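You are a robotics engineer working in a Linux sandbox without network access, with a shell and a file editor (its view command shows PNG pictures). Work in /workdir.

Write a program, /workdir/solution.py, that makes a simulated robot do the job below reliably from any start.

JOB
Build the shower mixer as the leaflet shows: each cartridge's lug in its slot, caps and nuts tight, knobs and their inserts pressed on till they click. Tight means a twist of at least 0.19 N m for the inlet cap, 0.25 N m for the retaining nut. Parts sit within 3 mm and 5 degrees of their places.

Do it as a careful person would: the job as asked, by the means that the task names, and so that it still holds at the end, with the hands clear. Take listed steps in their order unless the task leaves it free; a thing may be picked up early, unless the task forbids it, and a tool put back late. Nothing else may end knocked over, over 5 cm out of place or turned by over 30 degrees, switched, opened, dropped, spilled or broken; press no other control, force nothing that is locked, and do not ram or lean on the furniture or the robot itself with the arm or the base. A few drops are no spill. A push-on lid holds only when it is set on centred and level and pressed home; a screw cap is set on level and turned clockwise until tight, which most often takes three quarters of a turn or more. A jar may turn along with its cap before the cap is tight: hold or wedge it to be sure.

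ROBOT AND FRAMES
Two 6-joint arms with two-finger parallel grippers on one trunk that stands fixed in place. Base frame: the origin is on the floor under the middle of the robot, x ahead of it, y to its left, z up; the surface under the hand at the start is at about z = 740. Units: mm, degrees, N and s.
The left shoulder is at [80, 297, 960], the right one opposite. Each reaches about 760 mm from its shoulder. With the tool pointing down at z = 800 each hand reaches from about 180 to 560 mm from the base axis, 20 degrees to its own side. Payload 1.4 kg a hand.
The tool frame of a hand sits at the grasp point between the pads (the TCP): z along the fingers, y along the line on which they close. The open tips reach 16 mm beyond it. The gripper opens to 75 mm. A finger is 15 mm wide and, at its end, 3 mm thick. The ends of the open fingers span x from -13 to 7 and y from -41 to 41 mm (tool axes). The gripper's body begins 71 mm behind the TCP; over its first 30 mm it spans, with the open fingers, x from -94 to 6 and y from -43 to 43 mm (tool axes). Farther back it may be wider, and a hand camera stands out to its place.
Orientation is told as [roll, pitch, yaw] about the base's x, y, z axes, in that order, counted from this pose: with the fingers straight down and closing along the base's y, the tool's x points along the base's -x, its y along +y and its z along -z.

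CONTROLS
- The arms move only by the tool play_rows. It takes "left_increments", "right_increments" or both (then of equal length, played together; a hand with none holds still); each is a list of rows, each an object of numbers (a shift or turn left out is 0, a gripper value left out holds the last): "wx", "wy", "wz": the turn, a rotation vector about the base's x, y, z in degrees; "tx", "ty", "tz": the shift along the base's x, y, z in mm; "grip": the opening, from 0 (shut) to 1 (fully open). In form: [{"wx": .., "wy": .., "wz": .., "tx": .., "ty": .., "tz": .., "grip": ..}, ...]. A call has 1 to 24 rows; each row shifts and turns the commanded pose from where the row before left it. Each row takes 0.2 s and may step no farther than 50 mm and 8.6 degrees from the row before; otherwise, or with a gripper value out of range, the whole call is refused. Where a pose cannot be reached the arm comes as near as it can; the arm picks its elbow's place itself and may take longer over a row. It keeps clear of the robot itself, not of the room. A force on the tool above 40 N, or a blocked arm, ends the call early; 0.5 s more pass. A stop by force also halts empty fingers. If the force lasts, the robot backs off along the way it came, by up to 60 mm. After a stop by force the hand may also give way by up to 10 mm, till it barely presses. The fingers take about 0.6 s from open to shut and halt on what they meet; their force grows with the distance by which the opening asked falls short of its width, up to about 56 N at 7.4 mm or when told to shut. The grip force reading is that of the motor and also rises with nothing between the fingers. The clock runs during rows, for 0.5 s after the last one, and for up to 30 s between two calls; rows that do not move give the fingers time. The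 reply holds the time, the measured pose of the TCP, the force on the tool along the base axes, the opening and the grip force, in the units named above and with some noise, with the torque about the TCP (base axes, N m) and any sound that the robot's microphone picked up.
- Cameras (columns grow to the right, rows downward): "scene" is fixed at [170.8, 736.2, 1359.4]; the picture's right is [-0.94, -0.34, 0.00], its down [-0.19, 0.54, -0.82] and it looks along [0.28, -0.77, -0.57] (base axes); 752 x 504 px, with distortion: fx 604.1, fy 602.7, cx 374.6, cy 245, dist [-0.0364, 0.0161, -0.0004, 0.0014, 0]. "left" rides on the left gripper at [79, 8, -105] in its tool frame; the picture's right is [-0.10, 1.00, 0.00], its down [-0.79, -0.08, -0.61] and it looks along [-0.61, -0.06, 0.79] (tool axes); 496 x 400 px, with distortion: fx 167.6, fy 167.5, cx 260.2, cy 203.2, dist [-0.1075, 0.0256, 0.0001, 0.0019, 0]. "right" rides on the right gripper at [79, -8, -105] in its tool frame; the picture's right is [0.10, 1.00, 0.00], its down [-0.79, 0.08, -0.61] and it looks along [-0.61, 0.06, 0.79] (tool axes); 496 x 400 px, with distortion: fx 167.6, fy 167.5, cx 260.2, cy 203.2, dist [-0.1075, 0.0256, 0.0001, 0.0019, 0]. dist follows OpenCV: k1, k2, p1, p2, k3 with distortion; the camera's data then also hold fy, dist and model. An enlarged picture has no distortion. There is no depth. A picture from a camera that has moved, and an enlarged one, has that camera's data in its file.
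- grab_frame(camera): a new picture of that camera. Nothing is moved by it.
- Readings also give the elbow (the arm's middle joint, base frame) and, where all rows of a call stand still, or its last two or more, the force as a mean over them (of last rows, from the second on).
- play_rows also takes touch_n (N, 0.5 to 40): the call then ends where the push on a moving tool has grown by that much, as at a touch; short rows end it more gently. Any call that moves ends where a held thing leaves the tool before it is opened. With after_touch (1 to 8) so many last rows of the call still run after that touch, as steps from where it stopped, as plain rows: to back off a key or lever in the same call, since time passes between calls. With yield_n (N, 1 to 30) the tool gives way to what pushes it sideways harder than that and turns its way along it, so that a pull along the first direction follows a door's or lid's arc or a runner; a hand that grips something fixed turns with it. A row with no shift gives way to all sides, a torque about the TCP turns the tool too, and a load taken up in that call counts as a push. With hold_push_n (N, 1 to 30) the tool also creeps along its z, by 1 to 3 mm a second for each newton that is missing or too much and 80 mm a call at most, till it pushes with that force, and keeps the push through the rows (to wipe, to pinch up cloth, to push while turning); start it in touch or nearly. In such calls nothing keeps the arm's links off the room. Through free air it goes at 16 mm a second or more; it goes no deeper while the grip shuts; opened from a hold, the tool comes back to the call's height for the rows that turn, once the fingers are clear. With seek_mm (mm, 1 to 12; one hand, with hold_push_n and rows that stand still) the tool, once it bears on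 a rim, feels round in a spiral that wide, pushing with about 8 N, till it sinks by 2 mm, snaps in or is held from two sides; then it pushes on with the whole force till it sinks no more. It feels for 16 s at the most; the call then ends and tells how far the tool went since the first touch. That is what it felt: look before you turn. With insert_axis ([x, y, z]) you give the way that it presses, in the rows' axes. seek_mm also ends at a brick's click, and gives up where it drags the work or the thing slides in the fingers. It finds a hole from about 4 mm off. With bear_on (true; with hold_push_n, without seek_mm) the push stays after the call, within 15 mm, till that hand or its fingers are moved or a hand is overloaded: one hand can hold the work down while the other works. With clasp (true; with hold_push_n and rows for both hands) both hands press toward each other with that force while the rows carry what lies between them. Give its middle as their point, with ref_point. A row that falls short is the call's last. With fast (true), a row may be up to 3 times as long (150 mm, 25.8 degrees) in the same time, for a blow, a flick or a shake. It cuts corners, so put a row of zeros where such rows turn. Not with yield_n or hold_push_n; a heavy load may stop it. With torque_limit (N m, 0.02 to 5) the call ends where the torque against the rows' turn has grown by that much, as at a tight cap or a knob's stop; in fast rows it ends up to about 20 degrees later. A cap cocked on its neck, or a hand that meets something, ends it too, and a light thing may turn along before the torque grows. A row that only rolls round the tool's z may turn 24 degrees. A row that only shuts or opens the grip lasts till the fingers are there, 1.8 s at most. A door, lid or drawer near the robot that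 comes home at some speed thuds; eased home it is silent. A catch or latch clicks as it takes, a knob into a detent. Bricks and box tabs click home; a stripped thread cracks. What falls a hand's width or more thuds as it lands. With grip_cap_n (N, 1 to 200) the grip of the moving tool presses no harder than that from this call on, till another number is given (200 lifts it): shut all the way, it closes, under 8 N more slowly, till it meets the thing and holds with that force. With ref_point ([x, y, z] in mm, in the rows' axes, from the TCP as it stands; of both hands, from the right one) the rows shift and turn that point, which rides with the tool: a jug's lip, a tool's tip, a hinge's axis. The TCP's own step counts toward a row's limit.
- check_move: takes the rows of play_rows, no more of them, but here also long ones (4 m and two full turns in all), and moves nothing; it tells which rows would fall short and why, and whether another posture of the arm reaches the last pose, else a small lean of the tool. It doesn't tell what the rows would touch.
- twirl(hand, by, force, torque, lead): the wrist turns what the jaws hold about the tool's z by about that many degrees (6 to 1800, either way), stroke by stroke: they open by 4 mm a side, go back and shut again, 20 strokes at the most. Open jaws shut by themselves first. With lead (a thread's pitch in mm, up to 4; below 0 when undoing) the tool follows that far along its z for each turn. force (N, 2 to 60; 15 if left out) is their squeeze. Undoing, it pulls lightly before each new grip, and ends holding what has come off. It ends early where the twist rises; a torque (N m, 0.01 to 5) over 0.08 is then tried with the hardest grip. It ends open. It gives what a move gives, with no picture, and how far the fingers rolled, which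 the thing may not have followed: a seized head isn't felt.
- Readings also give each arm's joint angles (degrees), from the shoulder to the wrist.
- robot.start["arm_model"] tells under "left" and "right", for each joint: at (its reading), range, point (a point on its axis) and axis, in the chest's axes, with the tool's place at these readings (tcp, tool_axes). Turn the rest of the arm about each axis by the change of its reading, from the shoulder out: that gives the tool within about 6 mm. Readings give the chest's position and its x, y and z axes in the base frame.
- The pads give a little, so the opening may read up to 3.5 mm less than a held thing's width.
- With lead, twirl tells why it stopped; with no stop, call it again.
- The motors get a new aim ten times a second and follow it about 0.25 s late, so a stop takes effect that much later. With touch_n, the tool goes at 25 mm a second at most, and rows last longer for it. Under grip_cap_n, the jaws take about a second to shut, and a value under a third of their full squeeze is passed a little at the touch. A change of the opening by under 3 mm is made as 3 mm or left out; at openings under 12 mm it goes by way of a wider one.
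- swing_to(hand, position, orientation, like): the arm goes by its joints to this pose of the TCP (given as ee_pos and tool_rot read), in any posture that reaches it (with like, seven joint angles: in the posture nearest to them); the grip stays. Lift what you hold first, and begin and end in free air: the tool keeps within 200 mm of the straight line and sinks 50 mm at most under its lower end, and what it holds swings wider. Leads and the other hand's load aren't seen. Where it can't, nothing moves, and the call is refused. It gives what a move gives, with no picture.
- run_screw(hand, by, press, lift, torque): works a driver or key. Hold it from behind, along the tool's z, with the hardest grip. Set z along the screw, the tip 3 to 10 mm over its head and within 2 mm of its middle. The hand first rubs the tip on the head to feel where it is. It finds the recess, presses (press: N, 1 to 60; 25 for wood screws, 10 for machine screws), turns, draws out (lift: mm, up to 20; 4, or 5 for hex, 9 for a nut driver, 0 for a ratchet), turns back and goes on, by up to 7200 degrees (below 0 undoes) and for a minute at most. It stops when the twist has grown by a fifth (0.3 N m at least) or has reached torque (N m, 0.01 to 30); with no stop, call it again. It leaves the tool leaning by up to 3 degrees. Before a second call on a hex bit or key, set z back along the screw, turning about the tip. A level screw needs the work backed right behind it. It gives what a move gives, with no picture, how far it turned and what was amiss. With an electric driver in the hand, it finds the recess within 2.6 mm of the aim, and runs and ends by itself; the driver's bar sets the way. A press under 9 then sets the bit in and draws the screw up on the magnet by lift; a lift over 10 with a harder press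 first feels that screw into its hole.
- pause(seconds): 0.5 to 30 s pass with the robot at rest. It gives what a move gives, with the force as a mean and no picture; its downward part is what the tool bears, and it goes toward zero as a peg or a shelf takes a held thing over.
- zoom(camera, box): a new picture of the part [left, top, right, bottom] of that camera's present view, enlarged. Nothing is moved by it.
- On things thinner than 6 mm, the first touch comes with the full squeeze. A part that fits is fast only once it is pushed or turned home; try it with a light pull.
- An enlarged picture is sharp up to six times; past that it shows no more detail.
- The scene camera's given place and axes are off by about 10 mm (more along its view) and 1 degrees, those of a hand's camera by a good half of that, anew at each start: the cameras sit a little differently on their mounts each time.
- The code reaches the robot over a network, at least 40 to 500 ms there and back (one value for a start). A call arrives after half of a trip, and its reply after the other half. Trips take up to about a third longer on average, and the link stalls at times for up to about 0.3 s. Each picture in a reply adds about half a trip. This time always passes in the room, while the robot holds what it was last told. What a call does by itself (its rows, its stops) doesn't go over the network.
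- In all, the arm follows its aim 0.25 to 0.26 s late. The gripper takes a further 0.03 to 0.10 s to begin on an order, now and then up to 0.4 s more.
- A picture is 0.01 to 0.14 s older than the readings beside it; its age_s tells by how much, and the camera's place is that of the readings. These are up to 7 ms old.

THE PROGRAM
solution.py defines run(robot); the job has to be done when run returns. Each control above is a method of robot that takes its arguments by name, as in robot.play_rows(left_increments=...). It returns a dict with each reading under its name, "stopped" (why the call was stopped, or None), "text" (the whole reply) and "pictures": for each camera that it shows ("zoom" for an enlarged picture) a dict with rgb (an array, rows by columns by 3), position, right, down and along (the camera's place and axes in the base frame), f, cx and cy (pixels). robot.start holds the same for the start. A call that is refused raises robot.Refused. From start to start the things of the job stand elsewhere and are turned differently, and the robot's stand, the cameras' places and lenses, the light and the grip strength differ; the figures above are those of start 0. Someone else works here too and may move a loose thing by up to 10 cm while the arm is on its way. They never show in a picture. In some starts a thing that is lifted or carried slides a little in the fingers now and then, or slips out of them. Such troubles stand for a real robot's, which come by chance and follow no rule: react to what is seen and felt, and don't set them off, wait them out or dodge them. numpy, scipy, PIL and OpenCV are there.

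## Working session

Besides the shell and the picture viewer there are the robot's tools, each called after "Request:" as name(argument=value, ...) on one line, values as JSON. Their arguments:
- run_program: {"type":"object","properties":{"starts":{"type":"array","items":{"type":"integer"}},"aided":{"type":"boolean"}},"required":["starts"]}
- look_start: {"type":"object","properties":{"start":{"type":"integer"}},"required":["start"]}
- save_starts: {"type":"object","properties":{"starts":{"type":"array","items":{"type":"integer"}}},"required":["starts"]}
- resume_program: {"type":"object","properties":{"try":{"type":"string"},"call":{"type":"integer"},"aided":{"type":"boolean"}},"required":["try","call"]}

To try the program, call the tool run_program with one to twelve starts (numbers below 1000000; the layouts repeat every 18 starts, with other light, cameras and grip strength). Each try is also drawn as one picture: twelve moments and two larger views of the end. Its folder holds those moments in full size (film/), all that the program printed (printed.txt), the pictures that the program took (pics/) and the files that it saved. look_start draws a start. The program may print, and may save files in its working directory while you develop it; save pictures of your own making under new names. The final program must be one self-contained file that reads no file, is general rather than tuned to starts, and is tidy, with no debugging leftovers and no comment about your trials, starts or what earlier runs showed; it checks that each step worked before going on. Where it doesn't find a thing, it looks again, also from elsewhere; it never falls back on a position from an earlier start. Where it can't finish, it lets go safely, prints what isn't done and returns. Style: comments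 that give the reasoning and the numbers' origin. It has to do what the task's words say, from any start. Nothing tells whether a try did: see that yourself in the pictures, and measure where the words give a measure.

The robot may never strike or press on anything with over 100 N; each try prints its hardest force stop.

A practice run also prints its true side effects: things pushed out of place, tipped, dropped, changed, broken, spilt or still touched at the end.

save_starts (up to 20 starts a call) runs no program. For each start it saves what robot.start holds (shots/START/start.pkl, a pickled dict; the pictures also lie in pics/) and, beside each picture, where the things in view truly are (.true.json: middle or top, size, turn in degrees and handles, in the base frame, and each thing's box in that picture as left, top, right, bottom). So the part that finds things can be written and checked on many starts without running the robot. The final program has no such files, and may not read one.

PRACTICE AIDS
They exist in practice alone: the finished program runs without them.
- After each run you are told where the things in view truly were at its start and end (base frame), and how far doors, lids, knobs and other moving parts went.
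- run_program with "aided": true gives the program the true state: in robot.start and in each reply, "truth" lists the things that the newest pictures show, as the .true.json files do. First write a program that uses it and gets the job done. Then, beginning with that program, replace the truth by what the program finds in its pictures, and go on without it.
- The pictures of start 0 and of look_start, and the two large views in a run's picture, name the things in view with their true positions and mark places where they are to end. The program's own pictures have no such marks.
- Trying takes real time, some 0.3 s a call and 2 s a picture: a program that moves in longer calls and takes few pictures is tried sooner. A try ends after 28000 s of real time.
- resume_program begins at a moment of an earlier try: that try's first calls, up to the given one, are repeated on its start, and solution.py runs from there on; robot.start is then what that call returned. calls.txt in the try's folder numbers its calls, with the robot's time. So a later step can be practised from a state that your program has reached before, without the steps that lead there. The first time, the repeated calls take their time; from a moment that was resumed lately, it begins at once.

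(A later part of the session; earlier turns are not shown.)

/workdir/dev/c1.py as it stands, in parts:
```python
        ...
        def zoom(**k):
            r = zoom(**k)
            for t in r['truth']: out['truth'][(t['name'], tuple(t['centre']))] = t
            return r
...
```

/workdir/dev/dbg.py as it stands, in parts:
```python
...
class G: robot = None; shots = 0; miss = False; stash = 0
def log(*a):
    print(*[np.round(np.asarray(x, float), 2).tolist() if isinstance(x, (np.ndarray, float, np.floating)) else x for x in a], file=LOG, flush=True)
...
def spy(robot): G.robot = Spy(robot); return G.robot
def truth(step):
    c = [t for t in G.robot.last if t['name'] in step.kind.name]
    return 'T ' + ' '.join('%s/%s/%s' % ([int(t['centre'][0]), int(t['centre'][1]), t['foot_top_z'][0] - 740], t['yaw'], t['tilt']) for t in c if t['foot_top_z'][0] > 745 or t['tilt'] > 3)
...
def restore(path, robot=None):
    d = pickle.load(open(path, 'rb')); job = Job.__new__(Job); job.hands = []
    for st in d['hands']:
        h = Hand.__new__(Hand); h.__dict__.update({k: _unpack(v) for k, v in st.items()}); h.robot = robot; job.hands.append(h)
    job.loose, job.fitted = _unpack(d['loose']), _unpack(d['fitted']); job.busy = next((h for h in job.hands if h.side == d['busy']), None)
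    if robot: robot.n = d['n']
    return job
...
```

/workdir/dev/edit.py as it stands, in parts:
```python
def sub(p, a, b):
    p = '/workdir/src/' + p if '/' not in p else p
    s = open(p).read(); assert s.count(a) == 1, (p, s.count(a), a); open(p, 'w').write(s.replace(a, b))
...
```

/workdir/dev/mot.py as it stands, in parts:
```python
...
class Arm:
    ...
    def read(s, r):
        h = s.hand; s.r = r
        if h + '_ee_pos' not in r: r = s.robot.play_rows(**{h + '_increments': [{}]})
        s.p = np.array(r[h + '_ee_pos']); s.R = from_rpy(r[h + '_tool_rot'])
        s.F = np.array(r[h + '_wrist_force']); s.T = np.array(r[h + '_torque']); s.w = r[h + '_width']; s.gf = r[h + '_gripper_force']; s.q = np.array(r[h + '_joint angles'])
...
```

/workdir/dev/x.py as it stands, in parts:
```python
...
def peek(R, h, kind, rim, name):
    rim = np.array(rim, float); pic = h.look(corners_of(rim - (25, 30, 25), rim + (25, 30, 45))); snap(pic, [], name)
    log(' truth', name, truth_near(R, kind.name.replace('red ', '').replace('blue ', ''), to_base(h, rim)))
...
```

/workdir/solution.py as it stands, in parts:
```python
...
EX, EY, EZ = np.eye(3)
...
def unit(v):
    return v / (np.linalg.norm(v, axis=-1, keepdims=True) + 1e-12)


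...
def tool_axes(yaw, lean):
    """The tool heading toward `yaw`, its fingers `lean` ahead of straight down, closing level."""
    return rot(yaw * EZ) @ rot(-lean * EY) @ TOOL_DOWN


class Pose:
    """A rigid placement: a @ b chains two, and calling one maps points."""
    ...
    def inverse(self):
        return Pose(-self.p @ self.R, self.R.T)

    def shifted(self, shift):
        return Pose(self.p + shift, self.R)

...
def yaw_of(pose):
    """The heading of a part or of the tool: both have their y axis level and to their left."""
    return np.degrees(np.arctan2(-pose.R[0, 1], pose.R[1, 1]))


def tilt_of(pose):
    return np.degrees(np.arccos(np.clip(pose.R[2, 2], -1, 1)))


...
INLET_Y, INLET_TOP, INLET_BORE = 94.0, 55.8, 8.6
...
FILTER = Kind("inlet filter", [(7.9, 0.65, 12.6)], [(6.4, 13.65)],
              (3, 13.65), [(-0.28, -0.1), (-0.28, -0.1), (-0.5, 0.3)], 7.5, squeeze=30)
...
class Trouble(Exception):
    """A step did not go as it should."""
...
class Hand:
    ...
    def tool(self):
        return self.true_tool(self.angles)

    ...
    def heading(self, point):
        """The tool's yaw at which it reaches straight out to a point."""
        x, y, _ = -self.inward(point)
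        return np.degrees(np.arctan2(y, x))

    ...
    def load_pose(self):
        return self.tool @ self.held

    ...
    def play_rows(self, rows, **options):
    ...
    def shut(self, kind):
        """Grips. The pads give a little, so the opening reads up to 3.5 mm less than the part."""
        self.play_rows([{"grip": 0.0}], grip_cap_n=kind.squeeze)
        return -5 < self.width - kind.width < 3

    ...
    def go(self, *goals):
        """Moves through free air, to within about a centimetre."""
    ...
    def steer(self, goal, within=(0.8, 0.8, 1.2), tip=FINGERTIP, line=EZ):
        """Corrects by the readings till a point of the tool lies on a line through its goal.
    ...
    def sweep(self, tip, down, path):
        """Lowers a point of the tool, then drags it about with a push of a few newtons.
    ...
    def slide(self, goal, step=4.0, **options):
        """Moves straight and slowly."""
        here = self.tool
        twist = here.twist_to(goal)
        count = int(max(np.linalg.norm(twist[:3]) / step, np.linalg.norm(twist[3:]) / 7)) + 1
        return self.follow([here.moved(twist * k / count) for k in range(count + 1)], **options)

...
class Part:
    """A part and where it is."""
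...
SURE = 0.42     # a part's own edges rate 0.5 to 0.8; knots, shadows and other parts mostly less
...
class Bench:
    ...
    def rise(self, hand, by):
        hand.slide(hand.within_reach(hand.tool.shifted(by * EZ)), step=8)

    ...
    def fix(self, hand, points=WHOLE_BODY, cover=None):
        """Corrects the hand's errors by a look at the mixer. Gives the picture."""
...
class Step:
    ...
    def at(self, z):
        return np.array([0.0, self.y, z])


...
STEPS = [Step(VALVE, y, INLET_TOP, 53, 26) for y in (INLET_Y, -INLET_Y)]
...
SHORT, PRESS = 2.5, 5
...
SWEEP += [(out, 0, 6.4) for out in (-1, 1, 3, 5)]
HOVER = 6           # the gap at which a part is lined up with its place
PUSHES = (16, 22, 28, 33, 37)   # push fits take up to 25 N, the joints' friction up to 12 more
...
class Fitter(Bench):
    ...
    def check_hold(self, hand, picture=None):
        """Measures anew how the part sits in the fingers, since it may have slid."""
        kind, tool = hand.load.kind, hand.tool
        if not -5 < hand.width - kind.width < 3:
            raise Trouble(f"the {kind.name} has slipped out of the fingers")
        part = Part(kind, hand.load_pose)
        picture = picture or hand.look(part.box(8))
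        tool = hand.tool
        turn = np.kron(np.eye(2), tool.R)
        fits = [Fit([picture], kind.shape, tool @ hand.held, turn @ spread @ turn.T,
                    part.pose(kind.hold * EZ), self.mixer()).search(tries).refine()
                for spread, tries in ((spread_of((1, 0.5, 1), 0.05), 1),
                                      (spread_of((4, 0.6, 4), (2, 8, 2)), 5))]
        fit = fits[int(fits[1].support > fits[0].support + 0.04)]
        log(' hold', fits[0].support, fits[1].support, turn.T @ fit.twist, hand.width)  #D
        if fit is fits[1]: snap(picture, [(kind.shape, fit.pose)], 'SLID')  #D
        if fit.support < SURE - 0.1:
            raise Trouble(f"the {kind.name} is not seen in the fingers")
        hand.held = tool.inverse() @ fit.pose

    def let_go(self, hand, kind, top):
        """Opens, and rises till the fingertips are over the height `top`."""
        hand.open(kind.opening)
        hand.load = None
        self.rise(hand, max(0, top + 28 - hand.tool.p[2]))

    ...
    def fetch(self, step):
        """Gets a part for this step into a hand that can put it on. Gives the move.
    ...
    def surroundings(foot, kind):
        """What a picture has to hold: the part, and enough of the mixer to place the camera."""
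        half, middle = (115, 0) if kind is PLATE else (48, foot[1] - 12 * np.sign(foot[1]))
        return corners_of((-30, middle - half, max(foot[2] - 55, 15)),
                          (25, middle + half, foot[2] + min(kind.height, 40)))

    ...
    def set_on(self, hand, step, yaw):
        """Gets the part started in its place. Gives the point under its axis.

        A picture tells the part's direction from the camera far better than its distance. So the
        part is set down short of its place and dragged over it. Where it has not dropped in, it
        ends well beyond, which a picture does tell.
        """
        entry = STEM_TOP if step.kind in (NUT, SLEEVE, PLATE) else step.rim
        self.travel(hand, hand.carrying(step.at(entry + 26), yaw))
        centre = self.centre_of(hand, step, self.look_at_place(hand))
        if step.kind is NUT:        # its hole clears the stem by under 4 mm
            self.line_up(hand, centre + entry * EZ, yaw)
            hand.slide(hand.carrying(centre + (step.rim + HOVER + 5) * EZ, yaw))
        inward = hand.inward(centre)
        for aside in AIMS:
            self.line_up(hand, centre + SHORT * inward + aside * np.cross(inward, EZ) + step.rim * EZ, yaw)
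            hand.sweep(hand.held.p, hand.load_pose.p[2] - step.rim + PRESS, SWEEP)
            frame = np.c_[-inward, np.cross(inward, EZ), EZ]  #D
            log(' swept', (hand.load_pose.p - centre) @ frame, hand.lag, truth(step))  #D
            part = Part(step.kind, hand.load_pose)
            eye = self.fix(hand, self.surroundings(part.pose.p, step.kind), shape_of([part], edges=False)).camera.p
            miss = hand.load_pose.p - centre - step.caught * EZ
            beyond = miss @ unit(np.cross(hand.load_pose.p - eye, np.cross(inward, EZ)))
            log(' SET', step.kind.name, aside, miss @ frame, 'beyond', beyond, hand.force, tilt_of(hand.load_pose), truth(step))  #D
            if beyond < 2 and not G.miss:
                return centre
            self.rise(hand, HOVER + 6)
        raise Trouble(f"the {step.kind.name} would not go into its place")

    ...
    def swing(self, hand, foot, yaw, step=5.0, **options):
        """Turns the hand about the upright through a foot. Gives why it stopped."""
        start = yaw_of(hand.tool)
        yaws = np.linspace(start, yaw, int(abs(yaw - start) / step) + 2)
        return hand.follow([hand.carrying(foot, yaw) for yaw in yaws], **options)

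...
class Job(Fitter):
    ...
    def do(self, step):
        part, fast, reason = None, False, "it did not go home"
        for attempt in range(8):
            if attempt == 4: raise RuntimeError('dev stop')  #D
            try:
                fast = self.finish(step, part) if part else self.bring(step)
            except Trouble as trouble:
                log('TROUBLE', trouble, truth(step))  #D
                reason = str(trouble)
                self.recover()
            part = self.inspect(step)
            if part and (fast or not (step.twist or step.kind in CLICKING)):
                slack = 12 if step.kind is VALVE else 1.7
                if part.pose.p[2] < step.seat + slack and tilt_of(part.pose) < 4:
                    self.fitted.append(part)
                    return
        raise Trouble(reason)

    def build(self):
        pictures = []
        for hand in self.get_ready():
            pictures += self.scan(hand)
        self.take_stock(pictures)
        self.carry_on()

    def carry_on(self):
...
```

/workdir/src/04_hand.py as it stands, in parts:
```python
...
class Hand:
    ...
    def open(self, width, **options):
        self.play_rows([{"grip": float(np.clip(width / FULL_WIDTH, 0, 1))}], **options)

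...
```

```bash
cd /workdir; cat src/06_bench.py
```

```text
# ---------------------------------------------------------------------------------------------
# The bench: what stands where, and how the hands get about between it.
# ---------------------------------------------------------------------------------------------

# The left hand's views of its half of the table: TCP, yaw, lean, and the tiles (x, x, y, y) that
# are enlarged, each to about two pixels a millimetre. The last view sees behind the body.
VIEWS = [((-215, 165, 200), -8, 18, [(-280, -130, -25, 170), (-280, -130, 145, 335),
                                     (-160, -25, -25, 170), (-160, -25, 145, 335)]),
         ((-90, 225, 190), -5, 28, [(-60, 60, 130, 335), (30, 160, 130, 335)]),
         ((35, 70, 190), -45, 26, [(45, 115, -35, 150)])]
LEANS = (30, 25, 35, 20, 40, 15, 44, 47)    # beyond 47 degrees the camera is lower than the tips
TRUNK = Shape().box((-200, -450, 0), (160, 450, 852))     # base frame; the arms will not enter it
CRUISE = 95         # what travels stays this high: over the tallest part, wherever that is put


def grasp_pose(foot, hold, yaw, lean):
    """The tool with its lowest corner `hold` above a part's foot and just short of its axis."""
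    axes = tool_axes(yaw, lean)
    short = np.clip(1.7 / np.tan(np.radians(lean)), 3, 7)
    return Pose(foot + hold * EZ - short * rot(yaw * EZ)[:, 0] - axes @ (7, 0, 16), axes)


def room_for(balls, tool, obstacles):
    """The least gap between the hand and the obstacles."""
    return (obstacles.distance(tool(balls[:, :3])) - balls[:, 3]).min()


class Bench:
    def __init__(self, robot):
        self.hands = [Hand(robot, side) for side in ("left", "right")]
        self.loose, self.fitted = [], []
        self.busy = None        # the one hand that is not parked

    def mixer(self):
        return body_shape().add(shape_of(self.fitted))

    def obstacles(self, but=()):
        loose = shape_of(part for part in self.loose if part not in but)
        return furniture_shape().add(self.mixer()).add(loose)

    def cover_for(self, part):
        """What may hide a loose part."""
        return self.mixer().add(shape_of(other for other in self.loose if other is not part))

    # Getting about.

    def use(self, hand):
        """One hand works at a time; the other waits beside the robot."""
        if self.busy not in (None, hand):
            self.park(self.busy)
        self.busy = hand

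    def park(self, hand):
        self.travel(hand, Pose(hand.stand((290, hand.outward * 380, 1010)), tool_axes(0, 20)))
        self.busy = None

    def travel(self, hand, goal):
        """Goes straight up, across at the least height that clears everything, and down."""
        self.use(hand)
        balls, obstacles, start = hand_balls(hand.width), self.obstacles(), hand.tool
        if hand.load:
            points = hand.held(hand.load.kind.shape.edges(-1e4 * EZ + EX, 12)[0])
            balls = np.vstack([balls, np.c_[points, np.zeros(len(points))]])

        def raised(pose, height):
            lowest = (pose(balls[:, :3])[:, 2] - balls[:, 3]).min()
            return hand.within_reach(pose.shifted(max(0, height - lowest) * EZ))

        for height in range(CRUISE, 260, 15):
            goals = [raised(start, height), raised(goal, height)]
            way = hand.route(goals)[len(hand.route(goals[:1])) - 1:]
            way += [a.moved(a.twist_to(b) / 2) for a, b in zip(way, way[1:])]
            if min(room_for(balls, pose, obstacles) for pose in way) > 12:
                break
        hand.go(*goals, goal)

    def rise(self, hand, by):
        hand.slide(hand.within_reach(hand.tool.shifted(by * EZ)), step=8)

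    # Looking.

    def fix(self, hand, points=WHOLE_BODY, cover=None):
        """Corrects the hand's errors by a look at the mixer. Gives the picture."""
        doubt = hand.doubt
        for tries, more_doubt in ((1, 0), (3, 0.05), (5, 0.5)):
            points = points if tries == 1 else WHOLE_BODY
            hand.doubt = hand.doubt + more_doubt * hand.first_doubt()
            picture = hand.look(points)
            fit = hand.sight(picture, self.mixer(), Pose(), points.mean(0), tries=tries, cover=cover)
            log(' fix', hand.side, fit.support, fit.count, fit.twist)  #D
            if fit.support > SURE and fit.count > 100:
                hand.learn(fit)
                return picture
            snap(picture, [(self.mixer(), fit.pose)], 'POOR FIX')  #D
        hand.doubt = doubt
        raise Trouble("the mixer was not seen where it should be")

    def get_ready(self):
        """Finds each camera's place on its hand, and the mixer."""
        for hand in self.hands:
            hand.go(Pose((290, hand.outward * 380, 270), tool_axes(0, 20)))
        for hand in self.hands:
            self.use(hand)
            for y, yaw in ((120, -8), (190, -25), (60, 5)):
                hand.stand, hand.errors = Pose((0, 0, -740)), np.zeros(24)
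                hand.doubt = hand.first_doubt()
                hand.go(Pose((255, hand.outward * y, 265), tool_axes(hand.outward * yaw, 32)))
                if hand.find_camera() > 0.6 and find_body(hand):
                    break
            else:
                raise Trouble("the mixer's body was not found")
            yield hand

    def scan(self, hand, shift=(0, 0, 0)):
        """Pictures of the hand's half of the table."""
        mirror, pictures = np.array([1, hand.outward, 1]), []
        hand.open(FULL_WIDTH)
        for p, yaw, lean, tiles in VIEWS:
            view = Pose((p + np.array(shift)) * mirror, tool_axes(hand.outward * yaw, lean))
            self.travel(hand, hand.within_reach(self.off_the_robot(hand, view)))
            self.fix(hand)
            pictures += [hand.look(corners_of((x0, y0, 15), (x1, y1, 15)) * mirror)
                         for x0, x1, y0, y1 in tiles]
        grid = np.mgrid[-270:100:8, -330:330:8, 0:1].reshape(3, -1).T.astype(float)
        tints = [view.tints_at(grid[on_table(grid) & view.shows(grid)]) for view in pictures[:4]]
        hand.wood = hand.wood + np.median(np.vstack(tints), axis=0)
        for picture in pictures:
            picture.wood = hand.wood
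            stash(picture, hand, 'scan')  #D
        return pictures

    @staticmethod
    def off_the_robot(hand, pose):
        """The pose, pushed out as far as keeps the hand's camera off its own shoulder."""
        gap = np.linalg.norm((pose.p - hand.stand(FOOT[hand.side]))[:2])
        return pose.shifted(-max(0, 265 - gap) * hand.inward(pose.p))

    def missing(self):
        """The kinds of the parts that are neither fitted nor known to be on the table."""
        kinds = [step.kind for step in STEPS]
        for part in self.loose + self.fitted + [hand.load for hand in self.hands if hand.load]:
            kinds.remove(part.kind)
        return kinds

    def take_stock(self, pictures):
        found = identify(pictures, self.missing(), self.loose, self.mixer())
        self.loose += found
        log('found', [(p.kind.name, round(float(p.sure), 2), p.pose.p[:2].round().tolist()) for p in found], 'missing', [k.name for k in self.missing()])  #D

    def look_for(self, kind):
        """Goes over the whole table again, each time from other places, till such a part shows."""
        for shift in ((0, 0, 0), (30, -45, 25), (-20, 40, -15)):
            for hand in sorted(self.hands, key=lambda hand: hand is not self.busy):
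                self.take_stock(self.scan(hand, shift))
                if any(part.kind is kind for part in self.loose):
                    return
        raise Trouble(f"no {kind.name} was found")

    def vantage(self, hand, part, yaw):
        """A pose from which a loose part shows: the way the hand will come, or else steeper."""
        foot, heading = part.pose.p, hand.heading(part.pose.p)
        poses = [grasp_pose(foot - 50 * rot(yaw * EZ)[:, 0], 115, yaw, 30)]
        poses += [grasp_pose(foot, height, heading + turn, 22)
                  for height in (150, 210) for turn in (0, 30, -30)]
        poses = [hand.within_reach(self.off_the_robot(hand, pose)) for pose in poses]
        balls, obstacles = hand_balls(hand.width), self.obstacles()
        return max(poses, key=lambda pose: (
            room_for(balls, pose, obstacles) > 15,
            min(share_shown(hand.view_from(pose), part, self.cover_for(part)), 0.85)))

    def review(self, hand, around):
        """Checks the loose parts near a point and follows up any that someone has moved.

        Tells whether all are where they were.
        """
        if hand.view_from(hand.tool).shows(np.linspace(-100 * EY, 100 * EY) + 50 * EZ).mean() > 0.6:
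            self.fix(hand, cover=shape_of(self.loose, edges=False))
        picture = hand.look(around + corners_of((-110, -115, 10), (90, 115, 30)))
        stash(picture, hand, 'review')  #D
        gone = []
        for part in self.loose:
            cover = self.cover_for(part)
            if in_view(picture, part, cover):
                sure, pose = rate(picture, part, cover, 4)
                if sure > SURE - 0.08:
                    part.pose = pose
                else:
                    log('  gone?', part.kind.name, sure, part.pose.p)  #D
                    gone.append(part)
        stayed = [part for part in self.loose if part not in gone]
        found = identify([picture], [part.kind for part in gone] + self.missing(), stayed, self.mixer())
        for new in found:
            twins = [part for part in gone if part.kind is new.kind]
            log('  seen anew', new.kind.name, new.sure, new.pose.p)  #D
            if twins:
                gone.remove(twins[0])
                twins[0].pose = new.pose
            else:
                self.loose.append(new)
        return not found

    # Choosing how to stand the hand.

    @staticmethod
    def strain(hand, tool, balls, obstacles):
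        """How awkward a pose is: tight, near the end of the reach, or with the wrist twisted."""
        q = hand.angles_for(tool)
        if not hand.reaches(q):
            return np.inf
        room = min(room_for(balls, tool, obstacles),
                   room_for(balls, arm_chain(hand.side, q)[2], TRUNK))
        if room < 1.5:
            return np.inf
        return (6 * np.exp(-room / 4) + 2 * np.exp((ELBOW_STRAIGHT + 24 - q[2]) / 10)
                + (q[4] / 30) ** 2 + (q[5] / 50) ** 2)

    def best_yaw(self, hand, lean, kind, pose, obstacles):
        """The least strain with which the hand holds such a part at a pose, and at what yaw."""
        heading, balls = hand.heading(pose.p), hand_balls(kind.opening)
        if kind is PLATE:
            yaws = [heading + wrap(2 * (yaw_of(pose) - heading)) / 2]
        else:
            yaws = heading + np.array([0, -10, 10, -20, 20, -32, 32, -45, 45, -60, 60, -75, 75])
        if not hand.reaches(hand.angles_for(grasp_pose(pose.p, kind.hold, heading, lean))):
            return np.inf, heading
        best = (np.inf, heading)
        for yaw in yaws:
            tool = grasp_pose(pose.p, kind.hold, yaw, lean)
            best = min(best, (self.strain(hand, tool, balls, obstacles), yaw))
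            if best[0] < 0.7:
                break
        return best

    def plan_move(self, part, goal, but=()):
        """The easiest way for one hand to take a part to a pose. A part stays upright, so the
        hand leans the same at both ends."""
        obstacles = self.obstacles([part, *but])
        best = Move(np.inf, part, None, 0, 0, 0)
        for lean, hand in itertools.product(LEANS, self.hands):
            strain = ((lean - 30) / 10) ** 2
            if strain < best.strain:
                there, last = self.best_yaw(hand, lean, part.kind, goal, obstacles)
                if strain + there < best.strain:
                    here, first = self.best_yaw(hand, lean, part.kind, part.pose, obstacles)
                    if strain + there + here < best.strain:
                        best = Move(strain + there + here, part, hand, lean, first, last)
        return best

    def plan_shift(self, part, goal=None):
        """A move to a free spot in front of the body, from where the goal is within easy reach."""
        obstacles, kind = self.obstacles([part]), part.kind
        spots = np.mgrid[-240:-70:15, -270:271:15, 0:1].reshape(3, -1).T.astype(float)
        ends = [y * EY for y in (-90, -45, 0, 45, 90)] if kind is PLATE else [np.zeros(3)]
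        free = np.min([obstacles.distance(spots + end + 5 * EZ) for end in ends], axis=0)
        free -= 40 if kind is PLATE else kind.radius
        between = np.mean([hand.stand((400, 0, 740)) for hand in self.hands], axis=0)
        merit = np.minimum(free, 35) - np.linalg.norm(spots - between, axis=1) / 10
        merit[(free < 12) | (np.linalg.norm(spots - part.pose.p, axis=1) < 50)] = -np.inf
        best = (np.inf, None, None)
        for _ in range(5):
            spot = spots[merit.argmax()]
            if merit.max() == -np.inf or best[0] < 6:
                break
            merit[np.linalg.norm(spots - spot, axis=1) < 45] = -np.inf
            move = self.plan_move(part, Pose(spot))
            strain = move.strain
            if goal and strain < np.inf:
                strain += self.plan_move(Part(kind, Pose(spot)), goal, [part]).strain
            if strain < best[0]:
                best = (strain, move, spot)
        return best

    def plan_turning(self, part):
        """The hand, its lean and the yaws that give the longest easy stroke round a part."""
        balls, obstacles, best = hand_balls(part.kind.opening), self.obstacles(), (-np.inf,)
        for lean, hand in itertools.product(LEANS, self.hands):
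            yaws = [hand.heading(part.pose.p)] * 2
            for end, step in enumerate((5, -5)):
                for yaw in yaws[end] + step * np.arange(11):
                    tool = grasp_pose(part.pose.p, part.kind.hold, yaw, lean)
                    if self.strain(hand, tool, balls, obstacles) > 6:
                        break
                    yaws[end] = yaw
            merit = yaws[0] - yaws[1] - 1.5 * abs(lean - 30) + (hand is self.busy)
            if yaws[0] > yaws[1] and merit > best[0]:
                best = (merit, hand, lean, *yaws)
        if len(best) == 1:
            raise Trouble(f"no hand has room to turn the {part.kind.name}")
        return best[1:]


Move = namedtuple("Move", "strain part hand lean first last")      # first, last: the tool's yaws
```

```bash
cd /workdir; cat src/03_models.py; cat dev/dbg.py; cat dev/build.sh dev/lg.sh
```

```text
# ---------------------------------------------------------------------------------------------
# The mixer, its parts and the gripper, as measured in the cameras' pictures.
#
# All work is planned in the frame of the mixer's body: the origin is on the table under its
# middle, x points away from the robot, y toward the hot (red) side and z up.
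# ---------------------------------------------------------------------------------------------

INLET_Y, INLET_TOP, INLET_BORE = 94.0, 55.8, 8.6
SEAT_Y, SEAT_TOP = 37.0, 64.0
PIPE_CAP = np.array([-40.8, INLET_Y, 34.5])     # the red one; the blue one is its mirror image
WHOLE_BODY = corners_of((-50, -145, 0), (50, 145, 70))


def body_shape():
    body = Shape().box((-45.9, -135.8, 0), (49.3, 135.8, 15.8))
    body.box((-15, -109, 15.8), (15, 109, 22), edges=False)
    body.lathe([(9.95, -INLET_Y, INLET_Y)], at=(0, 0, PIPE_CAP[2]), axis=EY)
    for side in (1, -1):
        body.lathe([(13.4, 22, 50), (10.8, 50, INLET_TOP)], [(INLET_BORE, INLET_TOP)],
                   at=(0, side * INLET_Y, 0))
        body.lathe([(24.3, 26.7, 48.5), (18.85, 48.5, 56.4), (15.6, 56.4, SEAT_TOP)],
                   [(13.7, SEAT_TOP)], at=(0, side * SEAT_Y, 0))
        pipe = (0, side * INLET_Y, PIPE_CAP[2])
        body.lathe([(8.3, -45.9, -36.2)], at=pipe, axis=EX)
        body.lathe([(8, -36.2, -24), (12, -24, 0)], at=pipe, axis=EX, edges=False)
    return body


def furniture_shape():
    """What stands round the work: the leaning leaflet, and the higher table on the left."""
    leaflet = [(x, y, z) for y in (-215, 215) for x, z in ((104, 0), (250, 270), (320, 0))]
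    return Shape().block(np.array(leaflet, float)).box((-55, 360, 0), (600, 900, 195), edges=False)


def on_table(points, margin=0.0):
    """Whether points lie on the table's top, and neither under the body nor behind the leaflet."""
    x, y = points[..., 0], np.abs(points[..., 1])
    return ((x > -285 + margin) & (x < 190) & (y < 340 - margin)
            & ((np.abs(x - 2) > 48 + margin) | (y > 137 + margin))
            & ((x < 108 - margin) | (y > 205 + margin)))


class Kind:
    """A sort of part.

    steps: (radius, from, to) up its axis. marks: further circles (radius, at) that show.
    patch: a circle on it whose colour tells it from others, and colour: the ranges in which that
    patch's tints lie, over those of the table's wood. hold: how far above its foot the fingertips
    end, which is as low as leaves free what has to go into its place.
    """

    def __init__(self, name, steps, marks, patch, colour, hold, squeeze=200):
        self.name, self.shape = name, Shape().lathe(steps, marks)
        self.radius, self.height = max(step[0] for step in steps), max(steps[-1][2], patch[1])
        self.width = 2 * max(r for r, _, top in steps if top > hold)
        self.hold, self.squeeze, self.colour = hold, squeeze, np.array(colour)
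        angles = np.arange(16)[:, None] * np.pi / 8
        self.patch = patch[0] * (np.cos(angles) * EX + np.sin(angles) * EY) + patch[1] * EZ

    @property
    def opening(self):
        return self.width + 16

    def likeness(self, tints):
        """From 0 to 1. Shadows change the brightness far more than the hue."""
        beyond = np.maximum(np.maximum(self.colour[:, 0] - tints, tints - self.colour[:, 1]), 0)
        return np.exp(-0.5 * ((beyond / (0.08, 0.08, 0.3)) ** 2).sum(-1))


BRASS = (-0.1, 0.25), (0.3, 0.65), (-0.6, 0.9)
BLUE = (-0.75, -0.28), (-0.95, -0.45), (-0.8, 0.2)
INSERT = [(8.5, 0, 7), (13, 7, 13.3), (10.4, 13.3, 15.8)]

# The thin plastic of valve and filter gets about half of the full squeeze.
VALVE = Kind("check valve", [(8.05, 0.9, 14.3)], [(5.55, 15), (8.1, 4.05), (8.1, 5.55)],
             (3, 15), [(-1.2, -0.55), (0.1, 0.55), (-0.4, 0.4)], 8, squeeze=30)
FILTER = Kind("inlet filter", [(7.9, 0.65, 12.6)], [(6.4, 13.65)],
              (3, 13.65), [(-0.28, -0.1), (-0.28, -0.1), (-0.5, 0.3)], 7.5, squeeze=30)
CAP = Kind("inlet cap", [(14.7, 0, 19.25)], [(14.7, 6.75)], (8, 19.25), BRASS, 7)
THERMOSTAT = Kind("thermostatic cartridge", [(13, 0, 37.5), (7.8, 37.5, 42), (4.9, 42, 80)],
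                  [(13, 3.1), (13, 5), (13, 24), (13, 26)], (13, 31), BRASS, 50)
DIVERTER = Kind("diverter cartridge", [(13, 0, 26), (7.6, 26, 30.5), (4.9, 30.5, 68)],
                [(13, 4), (13, 5.7), (13, 13), (13, 14.7)], (13, 20), BLUE, 38)
NUT = Kind("retaining nut", [(19.1, 0, 12.65)], [(8.55, 12.65), (19.1, 6.7)], (14, 12.65), BRASS, 5)
RING = Kind("temperature stop ring", [(11.55, 0, 10.75)], [(5.9, 10.75)],
            (9, 10.75), [(-0.08, 0.15), (0.8, 1.8), (-0.1, 0.7)], 4)
SLEEVE = Kind("trim sleeve", [(24.5, 0, 25.8), (22.5, 25.8, 41.7)], [(20, 41.7)],
              (10, 41.7), [(-0.1, 0.1), (-0.1, 0.1), (-1.4, -0.4)], 28)
HEAT_KNOB = Kind("temperature knob", [(20.8, 0, 31.6)], [(10.4, 31.6), (20.8, 14.6), (20.8, 24.8)],
                 (15.5, 31.6), [(-0.25, 0.03), (-0.25, 0.03), (-0.45, 0.9)], 12)
FLOW_KNOB = Kind("flow knob", [(20.8, 0, 26)], [(10.4, 26)],
                 (15.5, 26), [(-0.22, -0.04), (-0.22, -0.04), (-1.4, -0.75)], 10)
RED_INSERT = Kind("red knob insert", INSERT, [],
                  (6, 15.8), [(0.65, 1.2), (-0.2, 0.05), (-1.1, -0.3)], 7.5)
BLUE_INSERT = Kind("blue knob insert", INSERT, [], (6, 15.8), BLUE, 7.5)

# The plate mirrors anything, so it has no colour. It is too long to span and too wide to reach
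# across, and is held by the web between its holes, with a finger in each.
PLATE = Kind("face plate", [(13.3, 0, 9)], [], (0, 9), [(-9, 9)] * 3, 5)
PLATE.shape, PLATE.radius = Shape().box((-30, -116, 0), (30, 116, 9)), 120
PLATE.shape.circles += [(np.array([0, y, 9]), EZ, 23.3) for y in (SEAT_Y, -SEAT_Y)]

# A finger, in the tool's frame but with y counted outward from its pad. The first six corners
# make the outline that its camera sees.
FINGER = np.array([(6.85, 20.6, -42.7), (7, 7.5, -11.3), (7, 2.7, 16), (7, -0.1, 16),
                   (-6.7, -0.1, 16), (-45.6, 1.7, -30), (-6.7, 2.7, 16), (7, 0, -71),
                   (7, 31, -60), (-80, 0, -71), (-80, 12, -71)])
FINGER_EDGES = np.array([(0, 1), (1, 2), (2, 6), (6, 5), (1, 5), (0, 5), (0, 8), (3, 4), (4, 5),
                         (5, 9), (8, 10), (3, 7)])


def gripper_shape(width):
    """The gripper, opened to `width`, in the tool's frame."""
    gripper = Shape().box((-94, -60, -200), (12, 60, -62), edges=False)
    for side in (1, -1):
        corners = (FINGER + EY * width / 2) * (1, side, 1)
        gripper.block(corners[1:8]).block(corners[[0, 1, 5, 7, 8, 9, 10]])
        gripper.lines += list(zip(corners[:5], corners[1:6]))
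    return gripper


def hand_balls(width):
    """The hand as balls (x, y, z, radius) in the tool's frame, to keep it clear of things.

    The camera's count 5 mm larger than they are, since its place on the hand is less sure.
    """
    finger = np.array([a + share * (b - a)
                       for a, b in FINGER[FINGER_EDGES]
                       for share in (0, 0.25, 0.5, 0.75)]) + EY * width / 2
    balls = [np.c_[finger * (1, side, 1), np.zeros(len(finger))] for side in (1, -1)]
    balls += [(x, y, -86, 19) for x in (-76, -44, -12) for y in (-26, 0, 26)]
    balls += [(-43, 0, -125, 33), (-43, 0, -170, 45), (-43, 0, -220, 50)]
    balls += [(10, 0, -128, 14), (35, 0, -124, 14), (60, 0, -120, 16), (86, 0, -114, 27)]
    return np.vstack(balls)




# ---- development hooks (never part of the final program)
import pickle, time, sys, types
LOG = open('log.txt', 'w'); T0 = time.process_time(); RESUME = STOP = None
class G: robot = None; shots = 0; miss = False; stash = 0
def log(*a):
    print(*[np.round(np.asarray(x, float), 2).tolist() if isinstance(x, (np.ndarray, float, np.floating)) else x for x in a], file=LOG, flush=True)
class Spy:
    def __init__(s, robot): s.robot, s.start, s.n, s.last, s.t, s.Refused = robot, robot.start, 0, [], 0, robot.Refused
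    def __getattr__(s, name):
        def call(**k):
            s.n += 1; r = getattr(s.robot, name)(**k); s.t = r.get('time_s', s.t)
            if name == 'play_rows':
                fr, names = sys._getframe(1), []
                while fr and len(names) < 7: names.append(fr.f_code.co_name); fr = fr.f_back
                with open('trace.pkl', 'ab') as f: pickle.dump((s.n, names, k, {a: v for a, v in r.items() if a not in ('pictures', 'truth', 'text')}), f)
            if r.get('truth'): s.last = r['truth']
            odd = [l for l in r.get('text', '').split('\n') if 'heard' in l or 'short' in l or 'slid' in l or 'left the' in l]
            if odd: log('   TEXT', s.n, ' '.join(odd)[:250])
            return r
        return call
def spy(robot): G.robot = Spy(robot); return G.robot
def truth(step):
    c = [t for t in G.robot.last if t['name'] in step.kind.name]
    return 'T ' + ' '.join('%s/%s/%s' % ([int(t['centre'][0]), int(t['centre'][1]), t['foot_top_z'][0] - 740], t['yaw'], t['tilt']) for t in c if t['foot_top_z'][0] > 745 or t['tilt'] > 3)
def snap(pic, shapes, name):
    im = cv2.convertScaleAbs(np.ascontiguousarray(pic.rgb[:, :, ::-1]), alpha=1.3)
    for sh, pose in shapes:
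        pts = pose(sh.edges(pose.inverse()(pic.camera.p), 1.5)[0])
        for u in pic.pixels(pts[pic.shows(pts)]): cv2.circle(im, (int(u[0] * 16), int(u[1] * 16)), 8, (255, 255, 0), -1, cv2.LINE_AA, 4)
    G.shots += 1; im = cv2.rotate(im, cv2.ROTATE_180); cv2.putText(im, '%d %s' % (G.shots, name), (4, 22), 0, .8, (0, 255, 0), 2, cv2.LINE_AA)
    cv2.imwrite('s%03d.jpg' % G.shots, im); log('    [s%d]' % G.shots)
def stash(p, h, tag, **extra):
    with open('stash.pkl', 'ab') as f:
        pickle.dump(dict(rgb=cv2.imencode('.png', p.rgb.astype(np.uint8))[1], f=p.f, cx=p.centre[0], cy=p.centre[1], cam=(p.camera.p, p.camera.R), tool=((p.camera @ h.mount.inverse()).p, (p.camera @ h.mount.inverse()).R), side=h.side, tag=tag, w=h.width, wood=p.wood, all=G.robot.last, **extra), f)
def _pack(v):
    if isinstance(v, Pose): return ('@pose', v.p, v.R)
    if isinstance(v, Part): return ('@part', v.kind.name, v.pose.p, v.pose.R)
    if isinstance(v, list): return [_pack(x) for x in v]
    return v
def _unpack(v):
    if isinstance(v, tuple) and isinstance(v[0], str):
        return Pose(*v[1:]) if v[0] == '@pose' else Part(next(s.kind for s in STEPS if s.kind.name == v[1]), Pose(*v[2:]))
    return [_unpack(x) for x in v] if isinstance(v, list) else v
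def checkpoint(job):
    k = len(job.fitted)
    pickle.dump(dict(n=G.robot.n, hands=[{a: _pack(v) for a, v in h.__dict__.items() if a != 'robot' and a != 'reply'} for h in job.hands], loose=_pack(job.loose), fitted=_pack(job.fitted), busy=job.busy and job.busy.side), open('ck%d.pkl' % k, 'wb'))
    if k == STOP: raise RuntimeError('dev stop')
    log('=== STEP', k, STEPS[k].kind.name, 'call', G.robot.n, 'time', G.robot.t, 'cpu', time.process_time() - T0)
def restore(path, robot=None):
    d = pickle.load(open(path, 'rb')); job = Job.__new__(Job); job.hands = []
    for st in d['hands']:
        h = Hand.__new__(Hand); h.__dict__.update({k: _unpack(v) for k, v in st.items()}); h.robot = robot; job.hands.append(h)
    job.loose, job.fitted = _unpack(d['loose']), _unpack(d['fitted']); job.busy = next((h for h in job.hands if h.side == d['busy']), None)
    if robot: robot.n = d['n']
    return job
def dev_run(robot):
    robot = spy(robot)
    try:
        if RESUME: restore(RESUME, robot).carry_on()
        else: Job(robot).build()
        log('ALL DONE', G.robot.n, G.robot.t)
    except Exception:
        import traceback; log('END', traceback.format_exc())
#!/bin/bash
# dev build: build.sh [checkpoint]; final build: build.sh final
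cd /workdir
if [ "$1" = final ]; then cat src/0*.py | grep -v '#D$' > solution.py
else cat src/0*.py dev/dbg.py > solution.py; [ -n "$1" ] && echo "RESUME = '/workdir/$1'" >> solution.py; fi
python3 -m py_compile solution.py && echo built
#!/bin/bash
# lg.sh RUN [from-step] [to-step]: the log without routine lines
awk -v a="${2:--1}" -v b="${3:-99}" 'BEGIN{s=-1} /^=== STEP/{s=$3} s>=a && s<=b' /workdir/runs/$1/log.txt | grep -v "^ fix\|^ hold\|settled\|^    \[s\|^camera\|^body\|^ down\|^ shut\|^  File\|^    [~^a-z]" | tr -d ',' | cut -c1-${W:-150}
```

```bash
cd /workdir; for r in 045_start0 045_start1 045_start2 046_start0 046_start1 046_start2; do [ -d runs/$r ] && { echo "## $r"; grep -h "^=== STEP\|^ SET inlet filter\|^ depth\|TROUBLE" runs/$r/log.txt | awk '/=== STEP/{s=$3} s>=2 && s<=3' | tr -d ',' | sed 's/\[[-0-9. ]*\] \[[-0-9. ]*\]//' | cut -c1-170; }; done; ls runs | tail -22
```

```text
## 045_start0
=== STEP 2 inlet filter call 117 time 166.0 cpu 25.27
 SET inlet filter 0 0 [-3.68 2.0 52.22] rim 55.8 [-1.9 1.1 0.9] 0.32 T [569 134 49.0]/28.0/0
 SET inlet filter 0 0 [3.3 -1.42 59.11] rim 55.8 [-0.3 0.2 1.1] 0.75 T [575 131 56.0]/28.0/1
 SET inlet filter 0 0 [-1.8 1.64 51.2] rim 55.8 [-0.9 -0.4 -0.5] 0.59 T [569 134 49.0]/28.0/1
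 depth 0.72 [0.0 94.0 53.0] T [569 134 49.0]/28.0/1
TROUBLE the left arm does not get where it is sent T [570 134 42.0]/28.0/9
 depth 0.7 [0.0 94.0 44.5] T [570 134 42.0]/28.0/9
 depth 0.59 [0.0 94.0 42.5] T [570 134 40.0]/28.0/8
=== STEP 3 inlet filter call 242 time 331.6 cpu 32.13
 SET inlet filter 0 0 [-0.98 -0.98 51.45] rim 55.8 [-0.7 -0.7 2.4] 0.16 T [570 134 40.0]/28.0/8 [570 -55 49.0]/-34.0/1
 depth 0.69 [0.0 -94.0 52.5] T [570 134 40.0]/28.0/8 [570 -55 49.0]/-34.0/1
TROUBLE the right arm does not get where it is sent T [570 134 40.0]/28.0/8 [570 -55 48.0]/-34.0/3
 depth 0.67 [0.0 -94.0 53.5] T [570 134 40.0]/28.0/8 [570 -55 48.0]/-34.0/3
 depth 0.53 [0.0 -94.0 42.0] T [570 134 40.0]/28.0/8 [570 -54 41.0]/-34.0/3
## 045_start1
=== STEP 2 inlet filter call 158 time 214.0 cpu 27.53
 SET inlet filter 0 0 [0.12 -0.44 56.77] rim 55.8 [0.0 -0.6 -0.8] 4.41 T [519 83 55.0]/90.0/6
 SET inlet filter 0 0 [1.35 0.71 53.26] rim 55.8 [0.7 0.4 1.3] 13.07 T [518 82 53.0]/92.0/12
 SET inlet filter 0 0 [-0.11 -1.02 54.54] rim 55.8 [-0.8 -1.0 0.6] 0.8 T [520 83 53.0]/91.0/2
 SET inlet filter 1.5 0 [-0.11 -0.25 54.32] rim 55.8 [0.0 0.1 1.9] 8.78 T [520 84 53.0]/91.0/2
 SET inlet filter -1.5 0 [0.48 0.63 53.66] rim 55.8 [-3.5 -3.2 3.6] 9.23 T [521 84 53.0]/92.0/2
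 SET inlet filter 0 1.2 [1.2 3.38 57.07] rim 55.8 [-0.1 0.3 -0.1] 1.2 T [524 89 55.0]/92.0/6
 SET inlet filter 0 -1.2 [2.69 1.37 54.8] rim 55.8 [-0.6 0.1 -0.2] 0.7 T [519 83 53.0]/92.0/6
TROUBLE the inlet filter would not go into its place T [521 84 67.0]/92.0/6
 depth 0.33 None T 
 depth 0.33 None T 
 SET inlet filter 0 0 [0.9 0.28 50.12] rim 55.8 [-0.9 0.4 0.6] 0.08 T [521 84 49.0]/140.0/1
 depth 0.54 [0.0 94.0 42.0] T [520 83 41.0]/133.0/0
=== STEP 3 inlet filter call 410 time 531.9 cpu 45.9
 SET inlet filter 0 0 [-0.32 -0.93 51.64] rim 55.8 [-1.5 -0.9 1.3] 0.07 T [520 -105 50.0]/-175.0/1 [520 83 41.0]/133.0/0
 depth 0.69 [0.0 -94.0 53.5] T [520 -105 50.0]/-175.0/1 [520 83 41.0]/133.0/0
 depth 0.56 [0.0 -94.0 43.0] T [520 -104 41.0]/-175.0/8 [520 83 41.0]/133.0/0
 depth 0.56 [0.0 -94.0 43.0] T [520 -104 41.0]/-175.0/8 [520 83 41.0]/133.0/0
 depth 0.56 [0.0 -94.0 43.0] T [520 -104 41.0]/-175.0/8 [520 83 41.0]/133.0/0
## 045_start2
=== STEP 2 inlet filter call 144 time 234.7 cpu 27.8
 SET inlet filter 0 0 [-5.46 1.36 40.68] rim 55.8 [-2.1 0.7 0.0] 1.64 T [571 134 48.0]/45.0/1
TROUBLE the inlet filter is not seen in the fingers T [524 146 39.0]/45.0/24
 depth 0.33 None T [366 10 0.0]/99.0/180
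 depth 0.33 None T [366 10 0.0]/99.0/180
 SET inlet filter 0 0 [-0.24 0.03 50.7] rim 55.8 [0.8 0.8 2.0] 0.1 T [569 134 50.0]/120.0/179
 depth 0.7 [0.0 94.0 53.5] T [569 134 50.0]/120.0/179
 depth 0.6 [0.0 94.0 43.5] T [570 134 42.0]/119.0/170
 depth 0.59 [0.0 94.0 43.5] T [570 134 41.0]/119.0/170
## 046_start0
041_start3
042_start3
043_start0
044_start0
044_start1
044_start2
045_start0
045_start1
045_start2
046_start0
046_start3
046_start4
046_start5
047_start2
047_start3
047_start5
048_start5
049_start5
050_start5
051_start2
051_start3
051_start5
```

```bash
cd /workdir; cat dev/exp_sweep.py; cat dev/edit.py; python3 - <<'E'
import json
d=json.load(open('shots/0/pics/000_scene.true.json')) if __import__('os').path.exists('shots/0/pics/000_scene.true.json') else None
print(str(d)[:900])
E
```

```text
def dev_run(robot):
    global AIMS
    robot = spy(robot); job = Job(robot); pictures = []
    try:
        for hand in job.get_ready(): pictures += job.scan(hand)
        job.take_stock(pictures)
        G.miss = True; AIMS = (0, 0, 0.8, -0.8, 1.6, -1.6, 0)
        for k in (0, 5):
            log('=== STEP', k); step = STEPS[k]
            move = job.fetch(step)
            try: job.set_on(move.hand, step, move.last)
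            except Trouble as t: log('TROUBLE', t); job.recover()
    except Exception:
        import traceback; log('END', traceback.format_exc())
def sub(p, a, b):
    p = '/workdir/src/' + p if '/' not in p else p
    s = open(p).read(); assert s.count(a) == 1, (p, s.count(a), a); open(p, 'w').write(s.replace(a, b))
def between(p, a, b, new):
    p = '/workdir/src/' + p if '/' not in p else p
    s = open(p).read(); assert s.count(a) == 1, (p, s.count(a), a); i = s.index(a); j = s.index(b, i + 1) if b else len(s); open(p, 'w').write(s[:i] + new + s[j:])
G, V, M, H, S, B, K, J = '01_geometry.py', '02_vision.py', '03_models.py', '04_hand.py', '05_survey.py', '06_bench.py', '07_skills.py', '08_job.py'
{'time_s': 0.0, 'things': [{'name': 'check valve', 'centre': [393.0, 251.0, 748.0], 'size': [16.0, 16.0, 15.0], 'yaw': -77.0, 'tilt': 0, 'foot_top_z': [740.0, 755.0], 'box': [342, 389, 355, 405]}, {'name': 'inlet filter', 'centre': [314.0, 142.0, 747.0], 'size': [16.0, 16.0, 14.0], 'yaw': 10.0, 'tilt': 0, 'foot_top_z': [740.0, 754.0], 'box': [425, 349, 437, 363]}, {'name': 'check valve', 'centre': [501.0, -183.0, 748.0], 'size': [16.0, 16.0, 15.0], 'yaw': 107.0, 'tilt': 0, 'foot_top_z': [740.0, 755.0]}, {'name': 'inlet filter', 'centre': [382.0, -52.0, 747.0], 'size': [16.0, 16.0, 14.0], 'yaw': -11.0, 'tilt': 0, 'foot_top_z': [740.0, 754.0], 'box': [421, 262, 427, 273]}, {'name': 'thermostatic cartridge', 'centre': [360.0, 203.0, 780.0], 'size': [26.0, 29.0, 80.0], 'yaw': -5.0, 'tilt': 0, 'foot_top_z': [740.0, 820.0], 'box': [375, 336, 395, 389]}, {'name': 'trim sleeve', 'centre': [585.0
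```

```bash
cd /workdir; python3 - <<'E'
exec(open('dev/edit.py').read())
sub(K, '''            miss = hand.load_pose.p - centre - step.caught * EZ
            beyond = miss @ unit(np.cross(hand.load_pose.p - eye, np.cross(inward, EZ)))
            log(' SET', step.kind.name, aside, miss @ frame, 'beyond', beyond, hand.force, tilt_of(hand.load_pose), truth(step))  #D
            if beyond < 2 and not G.miss:
                return centre
''', '''            beyond = unit(np.cross(hand.load_pose.p - eye, np.cross(inward, EZ)))
            miss = hand.load_pose.p - centre - step.caught * EZ
            log(' SET', step.kind.name, aside, miss @ frame, 'beyond', miss @ beyond, hand.force, tilt_of(hand.load_pose), truth(step))  #D
            if miss @ beyond < 4.5:
                hand.sweep(hand.held.p, PRESS, WIGGLE)
                miss = hand.load_pose.p - centre - step.caught * EZ
                log(' WIG', miss @ frame, 'beyond', miss @ beyond, hand.force, tilt_of(hand.load_pose), peek(hand, step))  #D
                if miss @ beyond < 1.5:
                    return centre
''')
sub(K, '''HOVER = 6 ''', '''WIGGLE = [(r * np.cos(k * np.pi / 2), r * np.sin(k * np.pi / 2), 0)
          for k, r in enumerate(np.linspace(3, 0, 10))]
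HOVER = 6 ''')
sub(K, '''        if fit.support < SURE - 0.1:
            raise Trouble(f"the {kind.name} is not seen in the fingers")
        hand.held = tool.inverse() @ fit.pose
''', '''        if fit.support > SURE - 0.1:
            hand.held = tool.inverse() @ fit.pose
''')
sub(J, '''            if attempt == 4: raise RuntimeError('dev stop')  #D
''', '''            if attempt == (2 if step.kind is FILTER and part else 4): return give_up(self, step, part)  #D
''')
sub('dev/dbg.py', 'def snap(', '''def peek(hand, step):
    G.robot.zoom(camera=hand.side, box=[150, 120, 370, 300]); return truth(step)
def give_up(job, step, part):
    log('GIVE UP', step.kind.name, truth(step))
    if sum(p.kind is step.kind for p in job.loose + job.fitted) >= sum(s.kind is step.kind for s in STEPS): job.loose.remove(next(p for p in job.loose if p.kind is step.kind))
    job.fitted.append(part or Part(step.kind, Pose(step.at(step.seat))))
def pick_ck(robot):
    def gap(path):
        d = pickle.load(open(path, 'rb')); return sum(np.linalg.norm(h['reading'][1] - robot.start[h['side'] + '_ee_pos']) for h in d['hands'])
    return min(RESUME.split(), key=gap)
def snap(''')
sub('dev/dbg.py', "if RESUME: restore(RESUME, robot).carry_on()", "if robot.start['time_s'] > 5: restore(pick_ck(robot), robot).carry_on()")
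E
cat > dev/build.sh <<'E'
#!/bin/bash
# dev build: build.sh [checkpoints...]; final build: build.sh final. EXP=name adds dev/exp_name.py
cd /workdir
if [ "$1" = final ]; then cat src/0*.py | grep -v '#D$' > solution.py
else cat src/0*.py dev/dbg.py > solution.py; [ -n "$EXP" ] && cat dev/exp_$EXP.py >> solution.py
  r=""; for a in "$@"; do r="$r /workdir/$a"; done; echo "RESUME = '$r'" >> solution.py; fi
python3 -m py_compile solution.py && echo built
E
cat > dev/exp_filter.py <<'E'

def dev_run(robot):
    robot = spy(robot); job = restore(pick_ck(robot), robot)
    try:
        for k in (2, 3):
            log('=== STEP', k); step = STEPS[k]
            move = job.fetch(step); hand = move.hand
            centre = job.set_on(hand, step, move.last)
            foot = hand.load_pose.p
            for n in range(7 if k == 2 else 1):
                hand.open(FILTER.opening); t = peek(hand, step); log('released', n, t)
                z = [x['foot_top_z'][0] - 740 for x in G.robot.last if x['name'] == 'inlet filter' and abs(x['centre'][1] - 40 - step.y) < 60 and x['foot_top_z'][0] > 760]
                if not z or z[0] < 44 or k == 3: break
                hand.shut(FILTER); job.swing(hand, foot, yaw_of(hand.tool) - 5, step=2, rest=1); log(' turned', peek(hand, step))
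            job.let_go(hand, FILTER, 66); log('up', peek(hand, step))
            point = step.at(INLET_TOP); axes = tool_axes(hand.heading(point), 35)
            touch = Pose(point - axes @ (7, 0, 16), axes)
            hand.play_rows([{"grip": 0.0}], grip_cap_n=10)
            hand.go(touch.shifted(18 * EZ)); job.fix(hand, job.surroundings(step.at(50), FILTER))
            hand.steer(touch.shifted(12 * EZ), (0.8, 0.5, 2))
            for z in np.arange(9, -4, -1.5):
                hand.slide(touch.shifted(z * EZ), step=0.8, rest=1); log(' at', z, hand.tool((7, 0, 16)) - point, peek(hand, step))
            job.rise(hand, 8); log('off', peek(hand, step))
            job.rise(hand, 30)
            job.fitted.append(Part(FILTER, Pose(step.at(41))))
    except Exception:
        import traceback; log('END', traceback.format_exc())
E
EXP=filter dev/build.sh runs/045_start0/ck2.pkl runs/045_start1/ck2.pkl runs/045_start2/ck2.pkl
```

```text
built
```

Request:
resume_program(try="045_start0", call=117, aided=true)

```text
start 0: the program ran to its end; ended at 346 s after 147 calls; force stops 0; side effects: none; picture: runs/052_start0/film.png
truly, at the start (base frame, mm): check valve middle [393.0, 251.0, 748.0], turned -77.0 degrees; inlet filter middle [314.0, 142.0, 747.0], turned 10.0 degrees; check valve middle [501.0, -183.0, 748.0], turned 107.0 degrees; inlet filter middle [382.0, -52.0, 747.0], turned -11.0 degrees; thermostatic cartridge middle [360.0, 203.0, 780.0], turned -5.0 degrees; trim sleeve middle [585.0, 321.0, 761.0], turned -146.0 degrees; diverter cartridge middle [639.0, 24.0, 774.0], turned 0.0 degrees; trim sleeve middle [640.0, -227.0, 761.0], turned -32.0 degrees; temperature stop ring middle [632.0, 219.0, 745.0], turned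 90.0 degrees; face plate middle [450.0, 52.0, 744.0], turned 90.0 degrees; inlet cap middle [353.0, -111.0, 750.0], turned -145.0 degrees; inlet cap middle [370.0, -6.0, 750.0], turned -165.0 degrees; retaining nut middle [566.0, 241.0, 746.0], turned -91.0 degrees; temperature knob middle [469.0, 274.0, 756.0], turned 125.0 degrees; knob insert middle [370.0, 306.0, 748.0], turned 172.0 degrees; retaining nut middle [344.0, -197.0, 746.0], turned 71.0 degrees
truly, at the end (base frame, mm): check valve middle [570.0, 134.0, 774.0], turned -84.0 degrees; inlet filter middle [570.0, 134.0, 790.0], turned 23.0 degrees; check valve middle [570.0, -54.0, 774.0], turned 106.0 degrees; inlet filter middle [570.0, -54.0, 789.0], turned -35.0 degrees; thermostatic cartridge middle [360.0, 203.0, 780.0], turned -5.0 degrees; trim sleeve middle [585.0, 321.0, 761.0], turned -146.0 degrees; diverter cartridge middle [639.0, 24.0, 774.0], turned 0.0 degrees; trim sleeve middle [640.0, -227.0, 761.0], turned -32.0 degrees; temperature stop ring middle [632.0, 219.0, 745.0], turned 90.0 degrees; face plate middle [450.0, 52.0, 744.0], turned 90.0 degrees; inlet cap middle [353.0, -111.0, 750.0], turned -145.0 degrees; inlet cap middle [370.0, -6.0, 750.0], turned -165.0 degrees; retaining nut middle [566.0, 241.0, 746.0], turned -91.0 degrees; temperature knob middle [469.0, 274.0, 756.0], turned 125.0 degrees; knob insert middle [370.0, 306.0, 748.0], turned 172.0 degrees; retaining nut middle [344.0, -197.0, 746.0], turned 71.0 degrees
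```

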